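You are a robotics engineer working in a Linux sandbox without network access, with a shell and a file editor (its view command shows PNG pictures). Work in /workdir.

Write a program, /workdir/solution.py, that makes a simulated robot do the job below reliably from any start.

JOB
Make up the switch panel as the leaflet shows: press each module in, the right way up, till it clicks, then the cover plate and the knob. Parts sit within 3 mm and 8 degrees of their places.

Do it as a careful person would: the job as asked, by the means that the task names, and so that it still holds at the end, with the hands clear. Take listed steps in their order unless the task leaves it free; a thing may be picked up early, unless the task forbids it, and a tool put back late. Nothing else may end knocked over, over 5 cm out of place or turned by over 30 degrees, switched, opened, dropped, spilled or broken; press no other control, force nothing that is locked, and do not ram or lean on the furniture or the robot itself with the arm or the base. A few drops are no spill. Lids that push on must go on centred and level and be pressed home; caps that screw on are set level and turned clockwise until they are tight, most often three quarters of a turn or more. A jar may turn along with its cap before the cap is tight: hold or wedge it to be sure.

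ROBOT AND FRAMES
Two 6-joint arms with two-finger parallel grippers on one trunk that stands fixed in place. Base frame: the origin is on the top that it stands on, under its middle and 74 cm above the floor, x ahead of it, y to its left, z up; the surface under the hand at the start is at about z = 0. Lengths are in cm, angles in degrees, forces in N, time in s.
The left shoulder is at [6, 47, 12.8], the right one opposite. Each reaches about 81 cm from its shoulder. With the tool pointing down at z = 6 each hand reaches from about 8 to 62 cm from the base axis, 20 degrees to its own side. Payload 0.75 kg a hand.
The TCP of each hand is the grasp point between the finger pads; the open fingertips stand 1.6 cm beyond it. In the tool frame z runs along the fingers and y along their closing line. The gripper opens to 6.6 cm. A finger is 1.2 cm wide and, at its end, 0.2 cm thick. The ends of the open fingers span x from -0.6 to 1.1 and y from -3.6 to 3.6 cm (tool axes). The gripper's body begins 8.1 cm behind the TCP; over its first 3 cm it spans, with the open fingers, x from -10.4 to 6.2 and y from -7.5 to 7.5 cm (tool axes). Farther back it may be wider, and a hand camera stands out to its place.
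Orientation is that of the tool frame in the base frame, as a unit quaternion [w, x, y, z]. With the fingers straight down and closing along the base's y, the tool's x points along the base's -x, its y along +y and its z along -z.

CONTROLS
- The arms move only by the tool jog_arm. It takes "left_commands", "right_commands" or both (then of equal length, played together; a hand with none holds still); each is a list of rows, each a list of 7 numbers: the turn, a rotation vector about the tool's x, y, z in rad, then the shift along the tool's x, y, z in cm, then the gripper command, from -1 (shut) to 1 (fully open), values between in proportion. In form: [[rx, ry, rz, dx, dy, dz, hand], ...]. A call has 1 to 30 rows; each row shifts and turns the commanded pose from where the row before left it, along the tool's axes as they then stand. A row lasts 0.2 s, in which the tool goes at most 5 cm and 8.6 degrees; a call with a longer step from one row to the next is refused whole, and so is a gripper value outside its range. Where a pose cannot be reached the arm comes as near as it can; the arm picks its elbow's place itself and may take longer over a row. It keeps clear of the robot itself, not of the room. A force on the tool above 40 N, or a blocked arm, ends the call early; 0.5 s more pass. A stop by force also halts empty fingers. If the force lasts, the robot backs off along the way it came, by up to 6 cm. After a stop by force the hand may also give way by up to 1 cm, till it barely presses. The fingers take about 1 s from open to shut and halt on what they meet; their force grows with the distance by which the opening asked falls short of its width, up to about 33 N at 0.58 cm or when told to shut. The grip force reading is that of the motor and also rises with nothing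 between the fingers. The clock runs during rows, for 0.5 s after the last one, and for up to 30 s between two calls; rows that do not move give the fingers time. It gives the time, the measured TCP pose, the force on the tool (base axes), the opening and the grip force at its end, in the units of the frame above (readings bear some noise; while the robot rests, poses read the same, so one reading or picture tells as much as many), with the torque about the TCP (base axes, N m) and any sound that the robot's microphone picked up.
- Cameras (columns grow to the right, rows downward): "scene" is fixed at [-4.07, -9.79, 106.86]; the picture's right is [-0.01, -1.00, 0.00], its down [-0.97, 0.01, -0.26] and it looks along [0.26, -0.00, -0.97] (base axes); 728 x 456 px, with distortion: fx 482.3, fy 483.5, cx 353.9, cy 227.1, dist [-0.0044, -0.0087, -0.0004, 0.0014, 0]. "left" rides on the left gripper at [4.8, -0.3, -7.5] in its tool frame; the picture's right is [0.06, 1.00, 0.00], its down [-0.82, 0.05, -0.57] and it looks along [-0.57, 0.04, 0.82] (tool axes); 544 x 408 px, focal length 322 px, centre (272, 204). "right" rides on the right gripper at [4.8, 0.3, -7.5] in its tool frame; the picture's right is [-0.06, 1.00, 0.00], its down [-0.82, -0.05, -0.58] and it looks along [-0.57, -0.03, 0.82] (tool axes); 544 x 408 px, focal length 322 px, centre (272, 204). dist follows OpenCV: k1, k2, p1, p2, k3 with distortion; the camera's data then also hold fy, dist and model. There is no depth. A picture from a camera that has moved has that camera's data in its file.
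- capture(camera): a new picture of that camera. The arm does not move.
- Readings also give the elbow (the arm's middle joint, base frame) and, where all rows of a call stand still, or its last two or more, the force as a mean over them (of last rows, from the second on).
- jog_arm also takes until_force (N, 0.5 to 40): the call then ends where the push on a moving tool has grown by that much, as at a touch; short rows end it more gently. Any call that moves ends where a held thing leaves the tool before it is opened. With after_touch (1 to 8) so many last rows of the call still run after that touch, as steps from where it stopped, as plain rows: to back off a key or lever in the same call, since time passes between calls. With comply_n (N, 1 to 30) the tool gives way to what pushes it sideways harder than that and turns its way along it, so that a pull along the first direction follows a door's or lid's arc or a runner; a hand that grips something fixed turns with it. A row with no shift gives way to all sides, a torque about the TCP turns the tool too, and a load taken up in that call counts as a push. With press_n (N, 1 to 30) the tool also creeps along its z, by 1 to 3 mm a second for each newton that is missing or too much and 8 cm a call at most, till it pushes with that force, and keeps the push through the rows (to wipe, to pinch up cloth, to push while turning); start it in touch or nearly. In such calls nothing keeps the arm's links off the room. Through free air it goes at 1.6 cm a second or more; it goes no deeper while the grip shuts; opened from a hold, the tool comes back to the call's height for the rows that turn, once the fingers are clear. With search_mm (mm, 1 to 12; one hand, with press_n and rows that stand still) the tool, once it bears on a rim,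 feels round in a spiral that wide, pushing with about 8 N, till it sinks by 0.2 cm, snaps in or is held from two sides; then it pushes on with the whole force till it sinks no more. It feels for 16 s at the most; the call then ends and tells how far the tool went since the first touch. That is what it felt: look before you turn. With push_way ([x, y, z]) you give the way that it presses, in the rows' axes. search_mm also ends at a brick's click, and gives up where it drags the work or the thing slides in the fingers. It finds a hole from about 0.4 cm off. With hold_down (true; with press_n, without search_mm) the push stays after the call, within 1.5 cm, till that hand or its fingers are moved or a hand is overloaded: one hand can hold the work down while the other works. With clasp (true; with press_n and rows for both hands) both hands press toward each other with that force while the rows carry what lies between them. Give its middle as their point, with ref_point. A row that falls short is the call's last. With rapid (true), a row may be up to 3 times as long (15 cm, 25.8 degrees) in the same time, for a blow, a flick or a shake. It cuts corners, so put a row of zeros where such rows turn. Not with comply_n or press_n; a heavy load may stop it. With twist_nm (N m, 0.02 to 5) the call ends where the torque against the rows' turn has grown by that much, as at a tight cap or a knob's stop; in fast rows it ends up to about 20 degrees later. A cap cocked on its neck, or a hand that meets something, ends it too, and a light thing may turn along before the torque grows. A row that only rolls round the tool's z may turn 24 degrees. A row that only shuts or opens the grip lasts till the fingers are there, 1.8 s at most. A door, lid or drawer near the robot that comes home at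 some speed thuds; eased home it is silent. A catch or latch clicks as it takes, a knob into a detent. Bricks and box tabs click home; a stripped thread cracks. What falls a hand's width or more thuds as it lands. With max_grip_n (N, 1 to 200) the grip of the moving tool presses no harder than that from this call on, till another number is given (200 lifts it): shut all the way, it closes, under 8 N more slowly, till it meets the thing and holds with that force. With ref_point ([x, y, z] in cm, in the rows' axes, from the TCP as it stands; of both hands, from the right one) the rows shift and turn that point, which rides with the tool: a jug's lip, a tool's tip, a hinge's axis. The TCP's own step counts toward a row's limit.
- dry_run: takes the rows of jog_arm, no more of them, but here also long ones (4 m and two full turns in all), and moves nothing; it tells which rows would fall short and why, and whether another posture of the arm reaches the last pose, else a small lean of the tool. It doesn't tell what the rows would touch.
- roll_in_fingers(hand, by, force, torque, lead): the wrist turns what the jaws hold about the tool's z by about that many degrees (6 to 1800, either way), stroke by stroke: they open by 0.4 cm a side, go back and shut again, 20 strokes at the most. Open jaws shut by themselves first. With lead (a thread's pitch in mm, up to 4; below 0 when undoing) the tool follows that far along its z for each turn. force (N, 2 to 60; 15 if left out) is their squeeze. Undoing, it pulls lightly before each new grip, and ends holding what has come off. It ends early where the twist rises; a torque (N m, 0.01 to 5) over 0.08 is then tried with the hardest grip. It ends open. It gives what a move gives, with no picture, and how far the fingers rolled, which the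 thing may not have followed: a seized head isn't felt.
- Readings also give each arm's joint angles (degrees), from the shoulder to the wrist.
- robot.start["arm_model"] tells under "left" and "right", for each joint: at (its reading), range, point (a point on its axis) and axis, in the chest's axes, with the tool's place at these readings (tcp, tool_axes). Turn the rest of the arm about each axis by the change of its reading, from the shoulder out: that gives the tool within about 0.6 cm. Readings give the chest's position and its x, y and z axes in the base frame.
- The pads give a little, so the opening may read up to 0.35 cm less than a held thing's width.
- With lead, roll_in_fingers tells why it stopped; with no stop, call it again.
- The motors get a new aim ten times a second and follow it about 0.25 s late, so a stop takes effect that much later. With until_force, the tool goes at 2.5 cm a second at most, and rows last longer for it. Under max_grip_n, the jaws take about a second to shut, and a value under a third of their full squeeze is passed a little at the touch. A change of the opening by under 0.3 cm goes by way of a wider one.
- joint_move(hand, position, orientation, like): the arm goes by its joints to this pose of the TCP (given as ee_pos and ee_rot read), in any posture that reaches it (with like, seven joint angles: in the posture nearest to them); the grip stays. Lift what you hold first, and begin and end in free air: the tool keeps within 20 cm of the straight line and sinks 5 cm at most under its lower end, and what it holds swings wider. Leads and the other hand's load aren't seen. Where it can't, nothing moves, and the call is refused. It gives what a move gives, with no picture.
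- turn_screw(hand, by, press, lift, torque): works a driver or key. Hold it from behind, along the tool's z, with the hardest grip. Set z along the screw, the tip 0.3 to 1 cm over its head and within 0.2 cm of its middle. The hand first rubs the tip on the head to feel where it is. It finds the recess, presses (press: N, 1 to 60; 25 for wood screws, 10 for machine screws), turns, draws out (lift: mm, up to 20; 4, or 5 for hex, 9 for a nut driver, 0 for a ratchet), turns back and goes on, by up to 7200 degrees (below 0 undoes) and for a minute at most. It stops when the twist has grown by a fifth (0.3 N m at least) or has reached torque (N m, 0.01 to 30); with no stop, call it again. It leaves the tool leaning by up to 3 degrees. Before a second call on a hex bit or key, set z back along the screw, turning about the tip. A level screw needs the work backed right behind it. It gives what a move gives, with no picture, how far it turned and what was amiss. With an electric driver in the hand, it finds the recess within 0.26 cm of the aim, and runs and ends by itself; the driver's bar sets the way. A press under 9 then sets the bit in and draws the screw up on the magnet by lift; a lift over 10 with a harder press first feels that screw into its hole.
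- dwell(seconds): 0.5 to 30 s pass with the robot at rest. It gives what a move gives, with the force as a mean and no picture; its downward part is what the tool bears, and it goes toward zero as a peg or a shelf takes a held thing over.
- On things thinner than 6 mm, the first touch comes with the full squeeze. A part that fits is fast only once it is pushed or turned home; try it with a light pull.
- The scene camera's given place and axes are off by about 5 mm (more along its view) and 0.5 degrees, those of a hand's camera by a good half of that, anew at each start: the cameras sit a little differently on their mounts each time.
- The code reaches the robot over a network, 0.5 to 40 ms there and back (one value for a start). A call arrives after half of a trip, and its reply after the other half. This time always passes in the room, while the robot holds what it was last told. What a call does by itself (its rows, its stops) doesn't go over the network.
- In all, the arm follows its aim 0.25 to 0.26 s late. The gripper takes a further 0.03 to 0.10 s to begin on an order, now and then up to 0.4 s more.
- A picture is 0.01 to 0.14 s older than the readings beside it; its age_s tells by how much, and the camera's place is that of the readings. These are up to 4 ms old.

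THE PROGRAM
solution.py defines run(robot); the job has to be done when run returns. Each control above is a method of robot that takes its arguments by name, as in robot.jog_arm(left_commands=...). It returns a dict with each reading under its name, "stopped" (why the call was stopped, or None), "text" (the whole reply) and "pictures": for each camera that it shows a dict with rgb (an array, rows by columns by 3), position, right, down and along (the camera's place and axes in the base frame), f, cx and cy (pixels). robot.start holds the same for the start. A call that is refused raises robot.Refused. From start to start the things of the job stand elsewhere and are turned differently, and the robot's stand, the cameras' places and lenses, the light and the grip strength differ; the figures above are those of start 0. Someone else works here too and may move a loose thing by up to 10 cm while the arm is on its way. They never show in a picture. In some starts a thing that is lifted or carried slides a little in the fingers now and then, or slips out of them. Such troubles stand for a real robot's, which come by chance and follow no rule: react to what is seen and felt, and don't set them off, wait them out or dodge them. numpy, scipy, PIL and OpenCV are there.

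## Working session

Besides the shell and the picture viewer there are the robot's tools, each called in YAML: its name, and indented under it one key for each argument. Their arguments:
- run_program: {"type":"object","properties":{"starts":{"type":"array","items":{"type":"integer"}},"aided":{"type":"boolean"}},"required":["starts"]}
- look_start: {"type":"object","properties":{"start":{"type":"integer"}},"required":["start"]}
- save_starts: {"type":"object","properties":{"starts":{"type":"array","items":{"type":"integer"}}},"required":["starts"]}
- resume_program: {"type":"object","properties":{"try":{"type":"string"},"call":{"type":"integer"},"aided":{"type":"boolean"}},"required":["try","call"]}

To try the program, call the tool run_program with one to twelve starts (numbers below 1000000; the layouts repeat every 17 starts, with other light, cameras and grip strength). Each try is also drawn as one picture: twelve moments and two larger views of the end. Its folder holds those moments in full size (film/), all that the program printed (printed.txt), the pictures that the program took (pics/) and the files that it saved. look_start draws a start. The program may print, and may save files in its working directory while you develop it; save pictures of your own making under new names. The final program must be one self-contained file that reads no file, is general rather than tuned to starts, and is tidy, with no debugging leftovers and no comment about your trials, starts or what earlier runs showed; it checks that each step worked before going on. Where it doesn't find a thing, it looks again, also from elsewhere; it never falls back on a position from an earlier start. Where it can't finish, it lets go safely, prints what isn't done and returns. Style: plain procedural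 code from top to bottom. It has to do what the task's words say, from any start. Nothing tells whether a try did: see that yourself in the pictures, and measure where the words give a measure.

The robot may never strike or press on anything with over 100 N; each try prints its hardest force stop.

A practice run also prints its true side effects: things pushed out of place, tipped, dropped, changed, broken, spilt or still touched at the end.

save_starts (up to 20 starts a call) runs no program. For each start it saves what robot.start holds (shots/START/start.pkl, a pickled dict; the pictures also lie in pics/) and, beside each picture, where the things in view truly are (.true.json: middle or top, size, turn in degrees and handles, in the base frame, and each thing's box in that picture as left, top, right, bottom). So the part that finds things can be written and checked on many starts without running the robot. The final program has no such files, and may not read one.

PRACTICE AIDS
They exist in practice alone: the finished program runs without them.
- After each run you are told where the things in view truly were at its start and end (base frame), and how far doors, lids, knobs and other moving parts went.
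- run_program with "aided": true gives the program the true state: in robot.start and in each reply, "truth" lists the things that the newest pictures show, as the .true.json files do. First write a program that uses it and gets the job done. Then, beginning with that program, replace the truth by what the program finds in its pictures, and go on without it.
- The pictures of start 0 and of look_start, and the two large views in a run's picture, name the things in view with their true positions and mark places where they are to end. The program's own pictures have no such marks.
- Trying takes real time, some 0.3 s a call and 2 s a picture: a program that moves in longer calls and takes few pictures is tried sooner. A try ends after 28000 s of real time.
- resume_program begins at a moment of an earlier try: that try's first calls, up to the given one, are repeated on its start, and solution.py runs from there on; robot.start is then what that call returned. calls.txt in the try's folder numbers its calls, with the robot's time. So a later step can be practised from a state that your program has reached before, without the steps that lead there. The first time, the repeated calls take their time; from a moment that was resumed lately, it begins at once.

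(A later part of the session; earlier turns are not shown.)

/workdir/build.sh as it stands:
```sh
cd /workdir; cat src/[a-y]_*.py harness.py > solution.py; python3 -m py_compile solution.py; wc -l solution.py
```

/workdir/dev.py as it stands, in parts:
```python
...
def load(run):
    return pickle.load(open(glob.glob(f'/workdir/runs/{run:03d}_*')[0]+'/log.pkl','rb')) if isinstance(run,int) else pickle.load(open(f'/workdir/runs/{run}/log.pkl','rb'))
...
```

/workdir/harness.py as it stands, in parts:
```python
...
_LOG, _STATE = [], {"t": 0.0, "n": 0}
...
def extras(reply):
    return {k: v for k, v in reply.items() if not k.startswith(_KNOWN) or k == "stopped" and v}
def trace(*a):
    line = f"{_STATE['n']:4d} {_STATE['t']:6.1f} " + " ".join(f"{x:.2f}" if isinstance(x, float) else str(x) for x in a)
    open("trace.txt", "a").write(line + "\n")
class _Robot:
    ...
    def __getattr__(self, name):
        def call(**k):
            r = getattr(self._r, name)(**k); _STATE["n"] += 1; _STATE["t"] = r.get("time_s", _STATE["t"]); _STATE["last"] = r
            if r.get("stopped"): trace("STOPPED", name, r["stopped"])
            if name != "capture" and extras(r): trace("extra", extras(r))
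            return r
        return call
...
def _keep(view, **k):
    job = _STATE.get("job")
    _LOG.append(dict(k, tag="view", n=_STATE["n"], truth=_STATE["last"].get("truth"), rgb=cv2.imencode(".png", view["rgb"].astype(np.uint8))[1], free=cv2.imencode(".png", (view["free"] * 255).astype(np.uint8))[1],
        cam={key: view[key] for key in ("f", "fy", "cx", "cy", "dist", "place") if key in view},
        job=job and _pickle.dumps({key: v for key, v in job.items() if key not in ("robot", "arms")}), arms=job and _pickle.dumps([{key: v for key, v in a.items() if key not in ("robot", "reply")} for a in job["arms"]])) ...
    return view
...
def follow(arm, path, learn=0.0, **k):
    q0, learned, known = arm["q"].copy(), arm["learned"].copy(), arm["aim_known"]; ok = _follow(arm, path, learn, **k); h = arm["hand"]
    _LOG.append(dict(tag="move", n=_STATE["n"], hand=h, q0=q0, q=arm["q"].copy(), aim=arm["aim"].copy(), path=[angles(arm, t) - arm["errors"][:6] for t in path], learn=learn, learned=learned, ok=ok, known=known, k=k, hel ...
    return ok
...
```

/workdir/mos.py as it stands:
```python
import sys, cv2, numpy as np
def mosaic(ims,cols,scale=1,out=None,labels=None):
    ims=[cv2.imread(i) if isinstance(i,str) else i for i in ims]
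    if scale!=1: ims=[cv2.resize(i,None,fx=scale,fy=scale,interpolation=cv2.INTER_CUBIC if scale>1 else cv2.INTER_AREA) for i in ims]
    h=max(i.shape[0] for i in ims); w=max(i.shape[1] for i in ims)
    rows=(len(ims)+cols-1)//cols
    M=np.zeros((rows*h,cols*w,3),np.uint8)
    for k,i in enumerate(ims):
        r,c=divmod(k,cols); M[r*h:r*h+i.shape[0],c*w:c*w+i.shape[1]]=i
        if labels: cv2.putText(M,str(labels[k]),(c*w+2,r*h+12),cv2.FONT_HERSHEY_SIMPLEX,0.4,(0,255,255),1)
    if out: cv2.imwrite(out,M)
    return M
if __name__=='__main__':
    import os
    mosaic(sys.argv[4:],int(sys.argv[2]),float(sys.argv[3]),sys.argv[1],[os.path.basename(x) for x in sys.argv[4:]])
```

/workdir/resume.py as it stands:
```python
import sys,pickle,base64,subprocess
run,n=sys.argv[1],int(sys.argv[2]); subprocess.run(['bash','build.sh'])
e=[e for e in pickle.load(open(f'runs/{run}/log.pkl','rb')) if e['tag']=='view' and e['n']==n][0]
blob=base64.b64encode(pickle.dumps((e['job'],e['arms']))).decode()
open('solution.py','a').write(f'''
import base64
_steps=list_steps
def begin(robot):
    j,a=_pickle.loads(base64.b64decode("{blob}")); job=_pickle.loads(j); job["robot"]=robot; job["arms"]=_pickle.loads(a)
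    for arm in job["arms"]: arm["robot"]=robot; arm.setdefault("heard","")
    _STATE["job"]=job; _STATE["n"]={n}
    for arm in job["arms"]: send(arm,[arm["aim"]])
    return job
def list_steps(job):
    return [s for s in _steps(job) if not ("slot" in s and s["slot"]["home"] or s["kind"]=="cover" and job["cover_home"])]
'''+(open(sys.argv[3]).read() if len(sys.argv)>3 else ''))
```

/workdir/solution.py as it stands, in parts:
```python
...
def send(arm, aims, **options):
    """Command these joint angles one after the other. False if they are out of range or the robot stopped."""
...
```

```bash
cd /workdir && cat src/f_look.py src/g_plan.py
```

```text
# ---------------------------------------------------------------- looking


def look(arm):
    """A new picture from the hand's camera, with the fingers blanked out."""
    picture = listen(arm["sounds"], arm["robot"].capture(camera=arm["hand"]))["pictures"][arm["hand"]]
    view = make_view(picture, true_camera(arm, arm["q"], arm["errors"]))
    margin = 4 if len(arm["sightings"]) > 3 else 14
    view["free"] = blocked(view, [carry(true_tool(arm), finger) for finger in fingers(arm["width"])], margin)
    return view


def panel_solids(job):
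    """The frame with what is in it so far."""
    faces = [(carry(seat(slot), points), paint) for slot in job["slots"] if slot["home"]
             for points, paint in FACES[slot["kind"]]]
    if job["cover_home"]:
        return SOLIDS["cover"] + [(points, paint) for points, paint in faces if paint != "white"]
    holes = [hole for hole, slot in zip(SOLIDS["frame"][1:], job["slots"]) if not slot["home"]]
    return SOLIDS["frame"][:1] + holes + faces


def viewpoints(job, arm, count):
    """Tool poses that look at the frame and together tell most about the errors of the arm."""
    bodies, centre, options = obstacles(job, arm), job["frame"][:3, 3], []
    x, y, _ = centre - shoulder(arm)
    for distance, roll, (tilt, bearing) in itertools.product(
            (19, 27), range(-150, 151, 50), [(0, 0), (20, 0), (35, 0), (45, 0), (22, 90), (22, -90), (15, 180), (35, 45), (35, -45)]):
        tool = turned(z=np.degrees(np.arctan2(y, x)) + bearing) @ turned(y=180 - tilt) @ turned(z=bearing + roll)
        ray = carry(tool, (-0.42, 0, 0.91))
        tool[:3, 3] = centre - distance * ray - carry(tool, arm["mount"][:3, 3])
        q = angles(arm, tool)
        if ray[2] < -0.55 and tool[2, 3] > CARRY_HEIGHT and in_range(q, 5) and room_for(arm, bodies, tool, finger_skin(6.6)) > 4:
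            seen = inverse(true_camera(arm, q, np.zeros(12))) @ job["frame"]
            slopes = [gap(true_camera(arm, q, step) @ seen, job["frame"]) * 100 for step in np.eye(12) * 0.01]
            slopes = np.vstack([slopes, np.eye(6)[2:]]).T / SIGHTING_NOISE[:, None]
            options.append((tool, slopes.T @ slopes, q[5]))
    known, chosen = np.diag(np.r_[ERROR_SIZES, FRAME_DOUBT] ** -2.0), []
    while options and len(chosen) < count:
        chosen.append(options.pop(int(np.argmax([np.linalg.slogdet(known + told)[1] for _, told, _ in options]))))
        known = known + chosen[-1][1]
    return [tool for tool, _, _ in sorted(chosen, key=lambda option: option[2])]


ERROR_SIZES = np.array([0.7, 0.7, 0.7, 2, 2, 2, 0.3, 0.3, 0.3, 0.3, 0.3, 0.3])
FRAME_DOUBT = np.array([1.5, 1.5, 1.5, 0.05])
SIGHTING_NOISE = np.array([0.12, 0.12, 0.1, 0.04, 0.04, 0.04])


def solve_errors(job):
    """Errors of both arms, and the frame's pose, that agree best with all sightings of the frame."""
    def frame(values):
        return moved(*values[25:]) @ job["frame_in_scene"] @ turned(z=values[24])

    def misses(values):
        result = [values / np.r_[ERROR_SIZES, ERROR_SIZES, FRAME_DOUBT]]
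        for arm, errors in zip(job["arms"], (values[:12], values[12:24])):
            result += [gap(true_camera(arm, q, errors) @ seen, frame(values)) / SIGHTING_NOISE for q, seen in arm["sightings"]]
        return np.concatenate(result)

    found = least_squares(misses, np.r_[job["arms"][0]["errors"], job["arms"][1]["errors"], six(
        inverse(job["frame_in_scene"]) @ job["frame"])[2], gap(job["frame"], job["frame_in_scene"])[3:]],
        loss="soft_l1", f_scale=2, max_nfev=12).x
    job["arms"][0]["errors"], job["arms"][1]["errors"], job["frame"] = found[:12], found[12:24], frame(found)


def sight_frame(job, arm, view, q):
    """Add the frame's pose in a picture, taken at the joint readings q, to the arm's sightings. False if it doesn't show.

    The slots look alike, so the fit is also tried a slot or two to either side.
    """
    frame, solids = job["frame"], panel_solids(job)
    view["place"] = true_camera(arm, q, arm["errors"])
    starts = [frame @ pose((0, 0, yaw), (0, 0, z)) for yaw in range(-9, 10, 3) for z in (-1.5, 0, 1.5)]
    start = best_shift(view, solids, starts, view["free"], 100 if len(arm["sightings"]) < 3 else 24)
    seen, share = max((fit_edges(view, solids, frame, frame, (9, 9, 9, 5, 5, 5), view["free"], start @ moved(x=slots * PITCH),
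                                 (10, 8, 6, 4, 3, 2, 2)) for slots in range(-2, 3)), key=lambda fit: fit[1])
    trace("sighting", arm["hand"], share, gap(seen, frame))
    if share > 0.83:
        arm["sightings"].append((q, inverse(view["place"]) @ seen))
        solve_errors(job)
    return share > 0.83


def calibrate(job, arm):
    """Learn how far the joint readings and the camera's mount are off, by looking at the frame from several sides."""
    missed = []
    for tool in viewpoints(job, arm, 7):
        if go_to(job, arm, tool):
            view = look(arm)
            if not sight_frame(job, arm, view, arm["q"]):
                missed.append((view, arm["q"]))
    for view, q in missed:
        sight_frame(job, arm, view, q)
    return len(arm["sightings"]) > 4


def notice_parts(job, view, arm=None):
    """Bring the list of loose parts up to date with a picture."""
    hulls = fixture_hulls(job) + [hull for other in job["arms"] if other is not arm for hull in arm_hulls(other)]
    kept = [part for part in job["parts"] if part["kind"] == "cover"]
    hulls += [part_hull("cover", part["place"]) for part in kept]
    if arm and arm["held"]:
        hulls.append(part_hull(arm["held"]["kind"], true_tool(arm) @ arm["held"]["in_hand"]))
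    free = blocked(view, hulls, 2)
    found = find_parts(view, free, job["upset"])
    for old in [part for part in job["parts"] if part["kind"] != "cover"]:
        new = min(found, key=lambda part: norm(place_of(part) - place_of(old)), default=None)
        apart = norm(place_of(new) - place_of(old)) if new else np.inf
        if apart < 2.5:
            if old["blur"] < 0.7 * new["blur"] and (apart < 1.2 or new["shown"] < 0.97):
                found = without(found, new)
                kept.append(old)
        else:
            around = carry(inverse(view["place"]), place_of(old) + disc(2.5, 0))
            plain_to_see = around[:, 2].min() > 3 and sample(free, pixels(view, around)[None]).min() > 0.99
            if not plain_to_see or norm(around.mean(0)) / view["f"] > (0.4 if arm is None else 0.09):
                kept.append(old)
    job["parts"] = kept + found


def look_from_above(job):
    """A new picture from the scene camera, with the arms blanked out."""
    picture = listen(job["sounds"], job["robot"].capture(camera="scene"))["pictures"]["scene"]
    view = make_view(picture, moved(*gap(job["frame"], job["frame_in_scene"])[3:]) @ given_place(picture))
    view["free"] = blocked(view, [hull for arm in job["arms"] for hull in arm_hulls(arm)], 1)
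    return view


def find_cover(job, view):
    """Bring the place of the loose cover plate up to date with a picture from above. At first it lies on a rest."""
    panel = carry(job["frame"], block((-10.4, 10.4), (-7.8, 7.8), (-FRAME_TOP, 1.3)))
    score, place = match_plate(view, blocked(view, [panel], 1), 2.4, cover_weights, range(-180, 0, 3))
    place = place @ moved(z=-0.8)
    place, share = fit_edges(view, SOLIDS["cover"], place, place, (0.1, 0.1, 3, 1, 1, 0.05), view["free"], reaches=(4, 3, 2))
    trace("cover", score, share, six(place))
    if score > 0.3 and share > 0.6:
        job["rests"] = job["rests"] or [moved(z=-place[2, 3]) @ place]
        if norm((place - job["rests"][0])[:2, 3]) > 9:
            place[2, 3] = 0
        job["parts"] = [part for part in job["parts"] if part["kind"] != "cover"]
        job["parts"].append({"kind": "cover", "place": place, "blur": 0.25})


def survey(job, swing=0):
    """Draw both arms aside and note all loose parts that show from above."""
    for arm in job["arms"]:
        park(job, arm, swing)
    view = look_from_above(job)
    if not job["cover_home"]:
        find_cover(job, view)
    notice_parts(job, view)
    trace("parts", [(part["kind"], *part["place"][:2, 3].round().tolist()) for part in job["parts"]])


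def see_panel(job, view, target, kind, places):
    """Where a target on the frame shows in a picture, past a part at any of these places; None if it doesn't."""
    free = blocked(view, [np.vstack([carry(place, body) for place in places]) for body in BODIES[kind]], 4)
    solids, near = panel_solids(job), job["frame"] @ moved(*target[:2, 3])
    start = best_shift(view, solids, [job["frame"]], free, 12)
    frame, share = fit_edges(view, solids, job["frame"], near, (0.3, 0.3, 0.5, 0.3, 0.3, 0.2), free, start)
    trace("panel", share, gap(frame @ inverse(job["frame"]) @ near, near))
    return frame @ target if share > 0.4 else None


def see_held(arm, view, sunk=False):
    """Bring the pose of the held part in the fingers up to date. False if it doesn't show there.

    It is sought where it was first seen, and only if it doesn't fit there as it may have slid or turned since.
    """
    held, tool = arm["held"], true_tool(arm)
    solids, pivot = (FACES if sunk else SOLIDS)[held["kind"]], tool @ moved(TIP[0], 0, 0.8)
    first = "first_seen" not in held
    expected = tool @ held["in_hand" if first else "first_seen"]
    slack, reaches = ((0.5, 0.3, 0.5, 0.2, 0.15, 0.2), (7, 5, 3, 2, 2)) if first else ((0.3, 0.3, 0.3, 0.03, 0.03, 0.03), (3, 2, 2))
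    place, share = fit_edges(view, solids, expected, pivot, slack, view["free"], reaches=reaches)
    if share < (0.55 if sunk else 0.8):
        fits = []
        for pitch in range(-70, 71, 10):
            starts = [pivot @ pose((0, pitch, 0), (0, 0, z)) @ inverse(pivot) @ expected for z in (-0.4, 0, 0.4, 0.9)]
            start = best_shift(view, solids, starts, view["free"], 28)
            fits.append(fit_edges(view, solids, start, pivot, (1, 3, 1, 0.4, 0.15, 0.4), view["free"], reaches=(8, 6, 4, 3, 2, 2)))
        other, better = max(fits, key=lambda fit: fit[1] - norm(gap(fit[0], expected)[:3]) / 600)
        trace("slid?", share, better, six(inverse(pivot) @ other @ inverse(expected) @ pivot))
        if better > max(share + 0.1, 0.65):
            place, share, first = other, better, True
    trace("held", share, six(inverse(pivot) @ place @ inverse(expected) @ pivot))
    held["in_hand"] = inverse(tool) @ place
    if first:
        held["first_seen"] = held["in_hand"]
    return share > 0.35


def look_at(job, spot):
    """Note the loose parts round a spot with the hand's camera that has the best view of it. Gives the picture, or None."""
    bodies, options = obstacles(job), []
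    for arm, tilt, roll in itertools.product(job["arms"], (0, 20, 40), range(-135, 136, 45)):
        x, y, _ = spot - shoulder(arm)
        tool = turned(z=np.degrees(np.arctan2(y, x))) @ turned(y=180 - tilt) @ turned(z=roll)
        ray = carry(tool, (-0.35, 0, 0.94))
        tool[:3, 3] = spot - 24 * ray - carry(tool, arm["mount"][:3, 3])
        if tool[2, 3] > CARRY_HEIGHT and in_range(angles(arm, tool), 5) and room_for(arm, bodies, tool, finger_skin(FULL_OPENING)) > 2:
            options.append((ray[2] + np.hypot(x, y) / 100 + abs(roll) / 2000, arm, tool))
    for _, arm, tool in sorted(options, key=lambda option: option[0])[:3]:
        if go_to(job, arm, tool, FULL_OPENING):
            view = look(arm)
            notice_parts(job, view, arm)
            return view
    return None


def look_further(job, kind):
    """Take the next look for a part of this kind. False once all have been taken.

    The first is from above; then come near looks at the parts that may have been mistaken, looks from above
    with the arms elsewhere, and near looks all over the table.
    """
    job["upset"] |= len(job["looked"]) > 0
    doubtful = sorted((part for part in job["parts"] if part["blur"] > 0.1 and kind != "cover"),
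                      key=lambda part: (part["kind"] != kind, shape_of(part["kind"]) != shape_of(kind)))
    grid = [np.array([x, y * (-1) ** line, 1.5]) for line, x in enumerate((-6, 8, 22, 36, 50)) for y in range(-56, 57, 14)]
    for where in [0] + [place_of(part) for part in doubtful] + [45, -45] + grid * (kind != "cover"):
        if not any(np.shape(where) == np.shape(other) and norm(where - other) < 3 for other in job["looked"]):
            trace("LOOK FURTHER", kind, where)
            job["looked"].append(where)
            if np.shape(where):
                look_at(job, where)
            else:
                survey(job, where)
            return True
    return False

# ---------------------------------------------------------------- choosing a hand, a grip and a way

MOVE_COST = 5.0
NEAR_FOOT = 21.0


def grip(level, yaw, lean, depth, width, cost=0.0, aside=0.0):
    """A way to hold a part. The fingers close along its y, turned by yaw, and reach by depth past a level of it."""
    tool = turned(z=yaw) @ moved(aside, 0, level) @ turned(y=180 + lean) @ moved(*-TIP + (0, 0, depth))
    return {"tool": tool, "width": width, "cost": cost + abs(aside)}


def grips(part):
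    """All ways to hold a part. A module that is turned to face the camera hides its body, which costs a little."""
    kind = part["kind"]
    if kind == "cover":
        return [grip(0.62, yaw, lean, 0.32, 2.7) for yaw in (0, 180) for lean in range(-24, 25, 8)]
    if kind == "knob":
        return [grip(0.8, yaw, lean, 0.5, 2.36) for yaw in range(0, 360, 30) for lean in range(-180, 180, 15)]
    found, across = [], 2 * half_width(kind) - 0.05
    near_foot = np.hypot(part["place"][0, 3] - 6, abs(part["place"][1, 3]) - 47) < 16
    for yaw in (0, 180, 90, 270):
        plate, body, length, cost = (across, across - 0.2, 4.5, 2.5) if yaw % 180 else (4.5, 3.6, across, 0.0)
        for lean in range(-56, 57, 8):
            hiding = 0.04 * max(0, lean)
            found += [grip(2.62, yaw, lean, depth, plate, cost + hiding + 1.4 - depth) for depth in (1.4, 0.8, 0.4)]
            found += [grip(2.62, yaw, lean, 0.6, plate, cost + hiding + 1, share * length)
                      for share in (-0.3, -0.15, 0.15, 0.3) if near_foot]
        if not upright(part["place"]):
            found += [grip(2.62, yaw, side * lean, 0.6, plate, cost + 1) for lean in range(64, 105, 8) for side in (-1, 1)]
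            found += [grip(0.9, yaw, lean, 0.8, body, cost) for lean in range(124, 237, 8)]
    return found


def strain(arm, tools):
    """How awkward each pose is for the arm, with the way down to it; infinite where it can't be taken."""
    low, high = angles(arm, tools), angles(arm, hover(tools))
    tilt = np.degrees(np.arccos(np.clip(-tools[..., 2, 2], -1, 1)))
    corners = np.array([(-10.4, 0, -8.1, 1), (6.8, 0, -6.6, 1), (-0.2, 0, 1.6, 1), (0.75, 0, 1.6, 1)])
    over_table = np.all(tools[..., 2, :] @ corners.T > (0.8, 0.8, -0.05, -0.05), axis=-1)
    from_foot = np.linalg.norm((tools[..., :3, 3] - 5 * tools[..., :3, 2] - shoulder(arm))[..., :2], axis=-1)
    from_foot -= 4 * abs(np.sin(np.radians(low[..., 5])))
    cost = ((tilt / 17) ** 2 + np.maximum(0, 55 - np.minimum(low, high)[..., 2]) / 10 + 6 * abs(tools[..., 2, 1])
            + np.maximum(0, abs(low[..., 5]) - 120) / 40 + np.maximum(0, 35 - low[..., 4]) / 10
            + 2.5 * np.maximum(0, 14.5 - from_foot))
    errors = arm["errors"][:6]
    usable = in_range(low - errors, 2) & in_range(high - errors, 2) & over_table & (tilt < 58) & (abs(tools[..., 2, 1]) < 0.5)
    return np.where(usable, cost, np.inf)


def allowed(arm, tool, opening):
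    """Whether the robot, which keeps well clear of its own foot, would take the hand to this pose with a little to spare."""
    outward = (tool[:3, 3] - shoulder(arm)) * (1, 1, 0)
    if norm(outward) > NEAR_FOOT:
        return True
    path = sweep(arm, true_tool(arm), hover(tool))[::-4][::-1] + [moved(*outward * -0.3 / norm(outward)) @ tool]
    aims = [q + lead(arm, q, np.zeros(6)) for q in angles(arm, np.array(path)) - arm["errors"][:6]]
    tools = [links(arm, aim)[2] for aim in [arm["aim"]] + aims]
    rows = [row(start, end, min(opening, FULL_OPENING)) for start, end in zip(tools, tools[1:])]
    try:
        text = arm["robot"].dry_run(**{arm["hand"] + "_commands": rows})["text"]
    except arm["robot"].Refused:
        return True
    return str(len(rows)) not in re.findall(r"\d+", text.split("(")[0])


def crowding(job, arm, bodies, tool, opening):
    """How near to other things the hand comes there and on the way down; infinite if it touches.

    Poses like those that have failed before cost more.
    """
    skin = finger_skin(opening)
    tips = min(distances(bodies, carry(at, skin)).min() for at in (tool, moved(z=RISE / 2) @ tool))
    room = min(room_for(arm, bodies, at, skin[skin[:, 2] < -3]) for at in (tool, moved(z=RISE) @ tool, hover(tool)))
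    if min(tips, room) < 0.05 or not allowed(arm, tool, opening):
        return np.inf
    failures = sum(norm(gap(tool, other)[3:]) < 2.5 and norm(gap(tool, other)[:3]) < 20 for other in job["failed"])
    return 8 * max(0, 0.4 - tips) + 2 * max(0, 1.5 - room) + 3 * failures


def free_places(bodies, kind, turns):
    """Poses on clear spots of the table, as near to both arms as may be."""
    spots = block(np.arange(4, 50, 2), np.arange(-36, 37, 2), (0,))
    room = distances(bodies, spots + (0, 0, 1))
    far = np.hypot(spots[:, 0] - 6, abs(spots[:, 1]) + 47) - 1.5 * np.minimum(room, 10)
    chosen = []
    for spot in spots[np.argsort(far)][room[np.argsort(far)] > 4.6]:
        if len(chosen) < 10 and all(norm(spot - other) > 6 for other in chosen):
            chosen.append(spot)
    rests = [resting(kind, turned(z=yaw) @ turn, 0, 0) for yaw in range(0, 360, 30) for turn in turns]
    return [moved(*spot) @ rest for spot in chosen for rest in rests]


def plan(job, part, goals, holder, by_stages, limit):
    """The first move in the cheapest chain that brings a part to one of the goals; None if all cost over a limit.

    Without goals it is to stand upright anywhere on the table. By stages, it may be put down on the way,
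    to be taken by the other hand or in another grip. Room for the hand is checked only for chains that look best.
    """
    kind, bodies = part["kind"], obstacles(job, but=part)
    ends = goals or free_places(bodies, kind, [np.eye(4)])
    turns = [np.eye(4)] if goals else SIDES.get(shape_of(kind), [])
    places = np.array(ends + (free_places(bodies, kind, turns) if by_stages else []) + [part["place"]])
    options = grips(part)
    tools = places @ np.array([option["tool"] for option in options])[:, None]
    hands = [(arm, option) for arm in job["arms"] for option in options]
    costs = np.vstack([strain(arm, tools) for arm in job["arms"]]) + [[option["cost"] / 2] for _, option in hands]
    checked = set()
    if holder:
        hands.append((holder, {"tool": inverse(part["in_hand"]), "width": part["width"]}))
        costs[:, -1] = np.inf
        costs = np.vstack([costs, np.r_[strain(holder, places[:-1] @ hands[-1][1]["tool"]), 0]])
        checked.add((len(hands) - 1, len(places) - 1))
    leans = np.array([option["tool"][2, 2] for _, option in hands])
    costs[leans > -np.cos(np.radians(36)), :len(goals)] = np.inf
    while ends:
        left = np.where(np.arange(len(places)) < len(ends), 0, np.inf)
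        for _ in range(4 if by_stages else 1):
            onward = costs[:, :-1] + left[:-1]
            totals = costs + onward.min(1)[:, None] + MOVE_COST
            left[len(ends):] = totals.min(0)[len(ends):]
        if left[-1] >= limit:
            break
        chain, at = [], len(places) - 1
        while at >= len(ends):
            hand = int(totals[:, at].argmin())
            chain += [(hand, at), (hand, int(onward[hand].argmin()))]
            at = chain[-1][1]
        if checked.issuperset(chain):
            hand, end = chain[1]
            return {"cost": left[-1], "part": part, "arm": hands[hand][0], "grip": hands[hand][1], "end": places[end],
                    "goal": end if end < len(goals) else None}
        for hand, at in set(chain) - checked:
            arm, option = hands[hand]
            play = 0.6 if at < len(goals) or kind == "cover" else 1.4
            costs[hand, at] += crowding(job, arm, bodies, places[at] @ option["tool"], option["width"] + play)
        checked.update(chain)
    return None


def best_plan(job, parts, goals, holder=None):
    """The cheapest plan for any of these parts, or None."""
    best = None
    for by_stages, part in itertools.product((False, True), parts):
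        limit = best["cost"] if best else 80
        if not by_stages or limit > 2 * MOVE_COST + 1 and part["kind"] != "cover":
            best = plan(job, part, goals, holder, by_stages, limit) or best
    return best


def press_pose(job, spot, opening):
    """The arm, and the pose of its tool, that can best press on a spot with the fingertips; None and None if none can."""
    bodies, options = obstacles(job), []
    for arm in job["arms"]:
        now, (x, y, _) = true_tool(arm), spot - shoulder(arm)
        tools = np.array([now] + [turned(z=np.degrees(np.arctan2(y, x))) @ turned(y=180 - tilt) @ turned(z=roll)
                                  for tilt in range(0, 41, 8) for roll in range(-150, 151, 15)])
        tools[:, :3, 3] = spot + (0, 0, 1) - tools[:, :3, :3] @ TIP
        options += [(cost + norm(gap(tool, now)[:3]) / 50 + norm(gap(tool, now)[3:]) / 15, arm, tool)
                    for cost, tool in zip(strain(arm, tools), tools) if cost < np.inf]
    options.sort(key=lambda option: option[0])
    return next(((arm, tool) for _, arm, tool in options if crowding(job, arm, bodies, tool, opening) < 4), (None, None))
```

```bash
cd /workdir && cat src/h_job.py
```

```text
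# ---------------------------------------------------------------- picking up and putting down

ROUGH = np.array([1.5, 1.5, 1.5, 0.12, 0.12, 0.2])


def still_holds(job, arm):
    """False once the part has left the fingers; where that happened is noted."""
    held = arm["held"]
    if held and arm["width"] < held["width"] - 0.9:
        trace("LOST", held["kind"], arm["width"], carry(true_tool(arm), TIP))
        job["lost"], arm["held"] = {"kind": held["kind"], "place": true_tool(arm) @ held["in_hand"]}, None
    return bool(arm["held"])


def agrees(part, planned):
    """Whether a part is as planned. If it looks the same in several turns, it is given the one nearest to the plan."""
    kind = part["kind"] if upright(part["place"]) else shape_of(part["kind"])
    step = {"knob": 5, "blank": 180, "amber": 180, "cover": 180}.get(kind, 360)
    if not upright(part["place"]):
        step = {"knob": 5, "socket": 90}.get(kind, 180)
    part["place"] = min((part["place"] @ turned(z=turn) for turn in range(0, 360, step)),
                        key=lambda place: norm(gap(place, planned["place"])[:3]))
    same = kind == (planned["kind"] if upright(part["place"]) else shape_of(planned["kind"]))
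    return same and norm(gap(part["place"], planned["place"])[:3]) < 15


def find_again(job, arm, planned, near):
    """The planned part as the hand's camera now shows it, or None if it isn't there like that."""
    view = look(arm)
    if not near:
        notice_parts(job, view, arm)
    old = next((part for part in job["parts"] if norm(place_of(part) - place_of(planned)) < 2.5), planned)
    part = track(view, old, 12 if near else 30)
    job["parts"] = without(job["parts"], old)
    if part is None:
        if near:
            notice_parts(job, view, arm)
        return None
    if near and part["kind"] not in ("cover", "knob") and upright(part["place"]):
        kind, place, clear = read_face(view, view["free"], shape_of(part["kind"]), part["place"])
        trace("face", kind, clear)
        if clear > 0.05:
            part.update(kind=kind, place=place, blur=0.03)
    job["parts"].append(part)
    return part if agrees(part, planned) else None


def pick(job, arm, planned, grip):
    """Take hold of a part and lift it. False if the hand can't get there or the fingers miss it.

    If the part turns out to lie otherwise than planned, it is only noted as it is.
    """
    opening = grip["width"] + 1.4
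    if not go_to(job, arm, hover(planned["place"] @ grip["tool"]), opening):
        return False
    part = find_again(job, arm, planned, False)
    if not part:
        return True
    tool = part["place"] @ grip["tool"]
    play = 0.6 if part["kind"] == "cover" else 1.4
    if strain(arm, tool) + crowding(job, arm, obstacles(job, but=part), tool, grip["width"] + play) == np.inf:
        return norm(gap(part["place"], planned["place"])[3:]) > 0.3
    if not glide(arm, moved(z=RISE) @ tool, 2.0):
        return False
    part = find_again(job, arm, part, True)
    if not part:
        return True
    tool = part["place"] @ grip["tool"]
    if settle(arm, moved(z=RISE) @ tool, TIP, 2 * ROUGH) and glide(arm, tool, 1.0):
        settle(arm, tool, TIP, ROUGH * (1, 1, 1, 1, 1, 0.5))
    miss = carry(inverse(tool) @ true_tool(arm), TIP) - TIP
    trace("grasp", miss)
    if max(abs(miss) / (0.5, 0.5, 0.35)) > 1:
        return False
    set_opening(arm, 0)
    trace("width", arm["width"], grip["width"])
    if not -0.6 < arm["width"] - grip["width"] < 0.2:
        set_opening(arm, opening)
        part["blur"] = 1.0
        return False
    in_hand = inverse(true_tool(arm)) @ part["place"]
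    in_hand[:3, :3], in_hand[1, 3] = inverse(grip["tool"])[:3, :3], 0
    arm["held"] = dict(part, in_hand=in_hand, width=grip["width"], known=upright(part["place"]))
    job["parts"], job["looked"] = without(job["parts"], part), []
    if rise(arm) and still_holds(job, arm):
        see_held(arm, look(arm))
    return True


def let_go(arm, play):
    set_opening(arm, arm["held"]["width"] + play)
    arm["held"] = None


def put_down(job, arm, place):
    """Put the held part on the table. False if the hand can't get there."""
    held = arm["held"]
    planned = place @ inverse(held["in_hand"])
    if not go_to(job, arm, hover(planned)):
        return False
    view = look(arm)
    see_held(arm, view)
    notice_parts(job, view, arm)
    tool = place @ inverse(held["in_hand"])
    if norm(gap(tool, planned)[:3]) > 8 or any(norm(place_of(part) - place[:3, 3]) < 5 for part in job["parts"]):
        return True
    if not (glide(arm, moved(z=RISE) @ tool, 2.0) and glide(arm, moved(z=0.6) @ tool, 1.0)):
        return False
    dip(arm, true_tool(arm)[2, 3] - tool[2, 3] + 0.3)
    if still_holds(job, arm):
        let_go(arm, 1.4)
        job["parts"].append({"kind": held["kind"], "place": place, "blur": 0.1 if held["known"] else 1.0})
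        if rise(arm):
            notice_parts(job, look(arm), arm)
    return True


def find_lost(job):
    """Look for a part that has left the fingers or isn't where it was let go."""
    lost, job["lost"], job["upset"] = job["lost"], None, True
    look_at(job, place_of(lost) * (1, 1, 0) + (0, 0, 2))
    survey(job)


# ---------------------------------------------------------------- setting in and pressing home


def sight_target(job, arm, target, sunk=False):
    """Where a pose on the frame lies as the hand's camera now shows it; None if panel or held part don't show."""
    if not still_holds(job, arm):
        return None
    view, held = look(arm), arm["held"]
    if not see_held(arm, view, sunk):
        return None
    return see_panel(job, view, target, held["kind"], [true_tool(arm) @ held["in_hand"]])


def line_up(job, arm, step, target):
    """Hold the part over its target so that the shoulder alone can lower it in. Gives the target as seen, or None."""
    held, goal = arm["held"], None
    planned = held["in_hand"]
    for attempt in range(6):
        goal = sight_target(job, arm, target)
        if goal is None or norm(gap(held["in_hand"], planned)[:3]) > 8:
            return None
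        entering = goal @ moved(z=step["entry"]) @ inverse(held["in_hand"])
        over = swung(arm, entering, step["over"] - step["entry"])
        miss = gap(true_tool(arm) @ held["in_hand"], over @ held["in_hand"])
        trace("miss", miss)
        if max(abs(miss) / step["tolerance"]) < 1.4:
            break
        if norm(miss[3:]) > 0.6 and not glide(arm, over, 1.2):
            return None
        if not settle(arm, over, held["in_hand"][:3, 3], step["tolerance"]):
            return None
    return goal


def set_in(job, arm, step, target):
    """Lower the held part into its place and let go of it. False if it doesn't go in."""
    held, ends = arm["held"], np.array([(0, 0, 0), step["top"]])
    tool = job["frame"] @ target @ moved(z=step["release"]) @ inverse(held["in_hand"])
    goal = line_up(job, arm, step, target) if go_to(job, arm, hover(tool)) else None
    for attempt in range(2):
        if goal is None:
            break
        dip(arm, (inverse(goal) @ true_tool(arm) @ held["in_hand"])[2, 3] - step["release"] + 0.1)
        goal = sight_target(job, arm, target, sunk=True)
        if goal is not None:
            miss = carry(inverse(goal) @ true_tool(arm) @ held["in_hand"], ends) - ends
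            trace("lowered", miss.ravel(), six(inverse(goal) @ true_tool(arm) @ held["in_hand"])[:3])
            if abs(miss[:, :2]).max() > 0.45:
                break
            if miss[0, 2] < step["caught"]:
                let_go(arm, 0.6)
                return True
    return False


def see_set(job, view, step, target):
    """The target and the pose of the part that has been set in there, as a picture shows them.

    The pose is None if the part doesn't show there.
    """
    kind, goal = step["kind"], job["frame"] @ target
    seen = see_panel(job, view, target, kind, [goal, goal @ moved(z=step["entry"])])
    goal = goal if seen is None else seen
    tilts = {"cover": ((0, 0, 0), (0, 3, 0), (0, -3, 0)), "knob": ((0, 0, 0),)}.get(kind, ((0, 0, 0), (7, 0, 0), (-7, 0, 0)))
    slack = (2, 2, 0.01 if kind == "knob" else 2, *2 * [0.4 if kind == "cover" else 0.1], 0.5)
    fits = [fit_edges(view, FACES[kind], goal @ pose(tilt, (0, 0, z)), goal, slack, view["free"], reaches=(8, 6, 4, 3, 2))
            for z in np.linspace(0, step["entry"], 5) for tilt in tilts]
    place, share = max(fits, key=lambda fit: fit[1])
    trace("lies", share, six(inverse(goal) @ place))
    return goal, place if share > 0.55 else None


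def press(arm, spot, opening, forces, slides=()):
    """Press straight down on a spot with the fingertips, harder and harder till something snaps.

    The fingertips then rub through the given slides, with the last force.
    """
    tool, snaps = true_tool(arm), arm["sounds"].count("snap")
    tool[:3, 3] += spot + (0, 0, 0.6) - carry(tool, TIP)
    down = (-tool[2, :3]).tolist()
    going = (set_opening(arm, opening) and glide(arm, moved(z=RISE - 0.6) @ tool, 2.0) and glide(arm, tool, 1.0)
             and settle(arm, tool, TIP, ROUGH * (2, 2, 2, 1, 1, 1.5)))
    for force in forces:
        if going and arm["sounds"].count("snap") == snaps:
            going = send(arm, [arm["aim"]] * 7, press_n=force, push_way=down)
            trace("press", force, carry(true_tool(arm), TIP) - spot)
    if going and len(slides):
        arm["aim"], touching = resting_aim(arm), true_tool(arm)
        follow(arm, [moved(*slide) @ touching for slide in slides], press_n=forces[-1], push_way=down)
        trace("rubbed", carry(true_tool(arm), TIP) - spot)
    arm["aim"] = arm["q"].copy()
    glide(arm, moved(z=RISE + 1) @ true_tool(arm), 1.5, 0.0)
    reset_aim(arm)


def come_over(job, step, target, opening):
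    """Bring the hand that can best press on a part over its place. Gives the arm, or None."""
    for attempt in range(3):
        arm, tool = press_pose(job, carry(job["frame"] @ target, step["top"]), step["spread"])
        if arm is None or go_to(job, arm, hover(tool), opening):
            return arm
        job["failed"].append(tool)
    return None


def press_home(job, step, target):
    """Press a part that has been set in till it has snapped and sits flush. False if it doesn't, or isn't there.

    A cover plate that rides on the modules is first slid off them.
    """
    kind, presses = step["kind"], 0
    for attempt in range(8):
        arm = come_over(job, step, target, 5)
        view = arm and look(arm)
        goal, place = see_set(job, view, step, target) if arm else (None, None)
        if place is None:
            break
        offset = inverse(goal) @ place
        if offset[2, 3] < 0.25 and "snap" in job["sounds"]:
            return True
        if presses and kind not in ("cover", "knob"):
            seen, turn, clear = read_face(view, view["free"], shape_of(kind), place)
            part = {"kind": seen, "place": turn, "blur": 0.03}
            if clear > 0.1 and not agrees(part, {"kind": kind, "place": place}):
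                job["parts"].append(part)
                return False
        if presses == 4:
            return offset[2, 3] < 0.15
        if kind == "cover" and carry(offset, np.vstack(BODIES[kind]) * (1, 1, 0))[:, 2].max() > 0.7:
            back = (goal - place)[:3, 3] * (1, 1, 0)
            slides = [back * share for share in (0.3, 0.6, 1)] + list(back + np.tile(disc(0.3, 0, count=10), (2, 1)))
            press(arm, carry(place, step["top"]), 0, (3, 4), slides)
        else:
            presses += 1
            press(arm, carry(place, step["top"]), step["spread"], (8, 14, 20, 26, 30, 30))
    job["lost"] = {"kind": kind, "place": job["frame"] @ target}
    return False


def press_again(job, steps):
    """A pop tells that a catch has let go, which doesn't show: press all that is in once more, till none pops."""
    for attempt in range(4):
        if not job["popped"] and "pop" not in job["sounds"]:
            return True
        job["popped"] = False
        job["sounds"].clear()
        for step in [step for step in steps if step["done"]]:
            arm = come_over(job, step, step["targets"][0], step["spread"])
            if arm:
                press(arm, carry(job["frame"] @ step["targets"][0], step["top"]), step["spread"], (12, 24))
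    return False


# ---------------------------------------------------------------- the job

TRIES = 24


def list_steps(job):
    """For each part in turn: its targets on the frame, the spot to press on, and how exactly to line it up.

    The heights over the target tell where it is lined up (over), where it meets its place (entry),
    how far it is lowered (release) and how far it must have come to be let go (caught).
    """
    steps = []
    for slot in job["slots"]:
        turns = (0, 180) if slot["kind"] in ("blank", "amber") else (0,)
        top = SOLIDS[slot["kind"]][2 if slot["kind"] in ("plain", "red", "amber") else 1][0][:, 2].max()
        steps.append({"kind": slot["kind"], "slot": slot, "targets": [seat(slot) @ turned(z=turn) for turn in turns],
                      "over": 3.8, "entry": 2.5, "caught": 1.95, "release": 1.4, "clear": 1.4, "top": (0, 0, top),
                      "tolerance": np.array([1.2, 1.2, 1.0, 0.06, 0.06, 0.25])})
    steps.append({"kind": "cover", "targets": [np.eye(4), turned(z=180)],
                  "over": 1.9, "entry": 0.85, "caught": 1.4, "release": 0.5, "clear": 1.5, "top": (0, 0, 0.8),
                  "tolerance": np.array([0.6, 0.6, 0.25, 0.05, 0.05, 0.25])})
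    regulator = next(seat(slot) for slot in job["slots"] if slot["kind"] == "regulator") @ moved(z=FACE_HEIGHT)
    steps.append({"kind": "knob", "targets": [regulator @ turned(z=turn) for turn in range(0, 360, 30)],
                  "over": 1.9, "entry": 1.1, "caught": 0.85, "release": 0.45, "clear": 0.7, "top": (0, 0, 1.6),
                  "tolerance": np.array([1.5, 1.5, 20, 0.04, 0.04, 0.25])})
    return [dict(step, done=False, tries=0, spread=2.0 * (step["kind"] == "regulator")) for step in steps]


def astray(job, part):
    """Whether a loose part lies on its side, or on the panel."""
    x, y, _ = carry(inverse(job["frame"]), place_of(part))
    return part["kind"] != "cover" and (not upright(part["place"]) or abs(x) < 12.5 and abs(y) < 10)


def choose_move(job, step):
    """The next move for the held part, else for a part that has gone astray, else for a part of the step's kind."""
    goals = [job["frame"] @ target @ moved(z=step["clear"]) for target in step["targets"]]
    for arm in job["arms"]:
        if arm["held"]:
            wanted = arm["held"]["known"] and arm["held"]["kind"] == step["kind"]
            return wanted and best_plan(job, [arm["held"]], goals, arm) or best_plan(job, [arm["held"]], [], arm)
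    return (step["tries"] < TRIES / 2 and best_plan(job, [part for part in job["parts"] if astray(job, part)], [])
            or best_plan(job, [part for part in job["parts"] if part["kind"] == step["kind"] and not astray(job, part)], goals))


def do_step(job, step):
    """Fetch a part of the step's kind, set it in and press it home. False if that doesn't come off."""
    job["looked"], step["tries"] = [], 0
    while step["tries"] < TRIES:
        holding = any([still_holds(job, arm) for arm in job["arms"]])
        if job["lost"]:
            find_lost(job)
        move = choose_move(job, step)
        if not move:
            if holding or not look_further(job, step["kind"]):
                return False
            continue
        arm, grip, part = move["arm"], move["grip"], move["part"]
        trace("plan", part["kind"], move["cost"], arm["hand"], "held" if holding else part["place"][:2, 3], grip["width"],
              six(grip["tool"] @ turned(y=180)), move["end"][:3, 3], move["goal"])
        step["tries"] += 1
        if not holding:
            if not pick(job, arm, part, grip):
                job["failed"].append(part["place"] @ grip["tool"])
        elif move["goal"] is None:
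            if not put_down(job, arm, move["end"]):
                job["failed"].append(move["end"] @ grip["tool"])
        else:
            target = step["targets"][move["goal"]]
            job["popped"] |= "pop" in job["sounds"]
            job["sounds"].clear()
            if not set_in(job, arm, step, target):
                job["failed"].append(move["end"] @ grip["tool"])
            elif press_home(job, step, target):
                job["upset"] = any(astray(job, part) for part in job["parts"])
                return True
    return False


def find_frame(job):
    """Find the panel's frame and the leaflet from above, with the arms drawn aside. False if they don't show."""
    for swing in (0, -45, 45):
        for arm in job["arms"]:
            aside = pose((0, 0, arm["side"] * swing), shoulder(arm) * (1, 1, 0)) @ pose((0, 180, 0), (25, 0, 27))
            near = drawn_in(arm, true_tool(arm), 25, 27)
            follow(arm, sweep(arm, true_tool(arm), near) + sweep(arm, near, aside))
        view = look_from_above(job)
        score, frame = match_plate(view, view["free"], FRAME_TOP, frame_weights, range(-141, -38, 3))
        frame, share = fit_edges(view, SOLIDS["frame"][:1], frame, frame, (0.01, 0.01, 3, 1, 1, 0.01), view["free"], reaches=(4, 3, 2))
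        trace("frame", score, share, six(frame))
        if score > 0.25 and share > 0.6:
            job.update(frame=frame, frame_in_scene=frame, leaflet=find_leaflet(view, view["free"], frame))
            return True
    return False


def begin(robot):
    """Find the panel, calibrate both arms on it and note the loose parts. None if the panel doesn't show."""
    sounds = []
    job = {"robot": robot, "arms": [make_arm(robot, hand, sounds) for hand in ("left", "right")], "sounds": sounds,
           "slots": [dict(slot, home=False) for slot in leaflet_slots()], "cover_home": False, "parts": [], "rests": [],
           "frame": np.eye(4), "frame_in_scene": np.eye(4), "failed": [], "looked": [], "lost": None, "upset": False,
           "popped": False}
    for arm in job["arms"]:
        reset_aim(arm)
    if not find_frame(job):
        return None
    for arm in job["arms"]:
        if not calibrate(job, arm):
            calibrate(job, arm)
        trace("errors", arm["errors"], six(job["frame"]))
    job["leaflet"] = moved(*gap(job["frame"], job["frame_in_scene"])[3:]) @ job["leaflet"]
    survey(job)
    return job


def finish(job):
    """Put down what is still held and draw both hands back."""
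    for arm in job["arms"]:
        for attempt in range(4):
            move = still_holds(job, arm) and best_plan(job, [arm["held"]], [], arm)
            if move and not put_down(job, arm, move["end"]):
                job["failed"].append(move["end"] @ move["grip"]["tool"])
    for arm in job["arms"]:
        park(job, arm)


def run(robot):
    job = begin(robot)
    if job is None:
        print("Nothing is done: the panel's frame was not found.")
        return
    steps, fast = list_steps(job), True
    for stage in (steps[:-2], steps[-2:-1], steps[-1:]):
        for step in stage + stage:
            if not step["done"]:
                trace("STEP", step["kind"])
                step["done"] = do_step(job, step)
                step.get("slot", {})["home"] = step["done"]
        job["cover_home"] = steps[-2]["done"]
        fast = press_again(job, steps)
        if not all(step["done"] for step in stage):
            break
    finish(job)
    undone = [step["kind"] for step in steps if not step["done"]]
    if undone:
        print("Not done:", ", ".join(undone))
    if not fast:
        print("A catch keeps letting go; not all parts may be fast.")
```

```bash
cd /workdir && python3 - <<'E'
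s=open('harness.py').read()
s=s.replace(''', force=arm["reply"][h + "_force"], moment=arm["reply"][h + "_moment"]))''','))')
s=s.replace('''r = getattr(self._r, name)(**k); _STATE["n"] += 1; _STATE["t"] = r.get("time_s", _STATE["t"]); _STATE["last"] = r
''','''r = getattr(self._r, name)(**k); _STATE["n"] += 1; _STATE["t"] = r.get("time_s", _STATE["t"])
            if name == "dry_run": trace("dry", r["text"][:150]); return r
            _STATE["last"] = r
''')
s=s.replace('if name != "capture" and extras(r): trace("extra", extras(r))','if extras(r): trace("extra", name, extras(r))')
s=s.replace('not in ("robot", "reply")','not in ("robot",)')
open('harness.py','w').write(s)
open('resume.py','w').write('''import sys,pickle,base64,subprocess
run,n=sys.argv[1],int(sys.argv[2]); subprocess.run(['bash','build.sh'])
e=[e for e in pickle.load(open(f'runs/{run}/log.pkl','rb')) if e['tag']=='view' and e['n']==n][0]
blob=base64.b64encode(pickle.dumps((e['job'],e['arms']))).decode()
open('solution.py','a').write(f\'\'\'
import base64
_steps=list_steps
def begin(robot):
    j,a=_pickle.loads(base64.b64decode("{blob}")); job=_pickle.loads(j); job["robot"]=robot; job["arms"]=_pickle.loads(a)
    for arm in job["arms"]: arm["robot"]=robot; arm["sounds"]=job["sounds"]
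    _STATE["job"]=job; _STATE["n"]={n}
    for arm in job["arms"]: send(arm,[arm["aim"]])
    return job
def list_steps(job):
    return [dict(s, done=bool("slot" in s and s["slot"]["home"] or s["kind"]=="cover" and job["cover_home"])) for s in _steps(job)]
\'\'\'+(open(sys.argv[3]).read() if len(sys.argv)>3 else ''))
''')
E
bash build.sh; ls runs; head -5 runs/014_start4/calls.txt; grep -c dry runs/014_start8/calls.txt; cat dev.py; df -h /workdir | tail -1
```

```text
1824 solution.py
002_start16
003_start0
004_start0
005_start1
006_start0
007_start0
008_start0
009_start0
009_start1
010_start2
010_start3
011_start0
011_start3
012_start3
013_start3
014_start10
014_start11
014_start4
014_start5
014_start6
014_start7
014_start8
014_start9
015_start11
017_start8
018_start4
1 0.8 s joint_move
2 2.3 s jog_arm
3 4.5 s jog_arm
4 5.2 s joint_move
5 7.0 s jog_arm
0
import pickle, json, time, sys, glob
for f in sorted(glob.glob('/workdir/src/[a-y]_*.py')): exec(compile(open(f).read(),f,'exec'))
from mos import mosaic
np.set_printoptions(precision=2,suppress=True,linewidth=200)
def show(view,items,sc=2,free=None,im=None):
    if im is None: im=cv2.resize(view['rgb'].astype(np.uint8)[...,::-1],None,fx=sc,fy=sc,interpolation=cv2.INTER_CUBIC)
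    for solids,place in items:
        pts,n,_=outline(view,solids,inverse(view['place'])@place,view['free'] if free is None else free)
        for q in (world_pixels(view,carry(place,pts))+0.5)*sc-0.5: cv2.circle(im,tuple(np.round(q*8).astype(int)),8,(0,255,255),-1,cv2.LINE_AA,3)
    return im
def trace(*a): print(*[f'{x:.2f}' if isinstance(x,float) else x for x in a])
def load(run):
    return pickle.load(open(glob.glob(f'/workdir/runs/{run:03d}_*')[0]+'/log.pkl','rb')) if isinstance(run,int) else pickle.load(open(f'/workdir/runs/{run}/log.pkl','rb'))
def views(L): return {e['n']:e for e in L if e['tag']=='view'}
def restore(e):
    v=make_view(dict(e['cam'],rgb=cv2.imdecode(e['rgb'],1)),e['cam']['place']); v['free']=cv2.imdecode(e['free'],0).astype(np.float32)/255
    job=pickle.loads(e['job']); job['arms']=pickle.loads(e['arms']); arm=[a for a in job['arms'] if a['hand']==e['hand']]
    return v,job,(arm[0] if arm else None)
def sheet(L,ns,cols=4,sc=0.9,out='v/a.png'):
    V=views(L); ims=[]
    for n in ns:
        im=cv2.imdecode(V[n]['rgb'],1)[...,::-1]; im=np.ascontiguousarray(cv2.resize(im,(544,408)) if im.shape[1]!=544 else im); cv2.putText(im,str(n),(5,18),0,0.6,(0,0,255),2); ims.append(im)
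    mosaic(ims,cols,sc,out)
/dev/vda        252G  2.5G   79G   3% /
```

```bash
cd /workdir && grep -c dry runs/017_start8/calls.txt; tail -5 runs/017_start8/calls.txt; grep -c capture runs/014_start8/calls.txt; ls runs/014_start8 | head
```

```text
0
188 362.6 s capture
189 365.0 s jog_arm
190 365.0 s capture
191 368.8 s jog_arm
192 368.9 s capture
67
calls.txt
film
film.png
log.pkl
pics
printed.txt
solution.py
trace.txt
```

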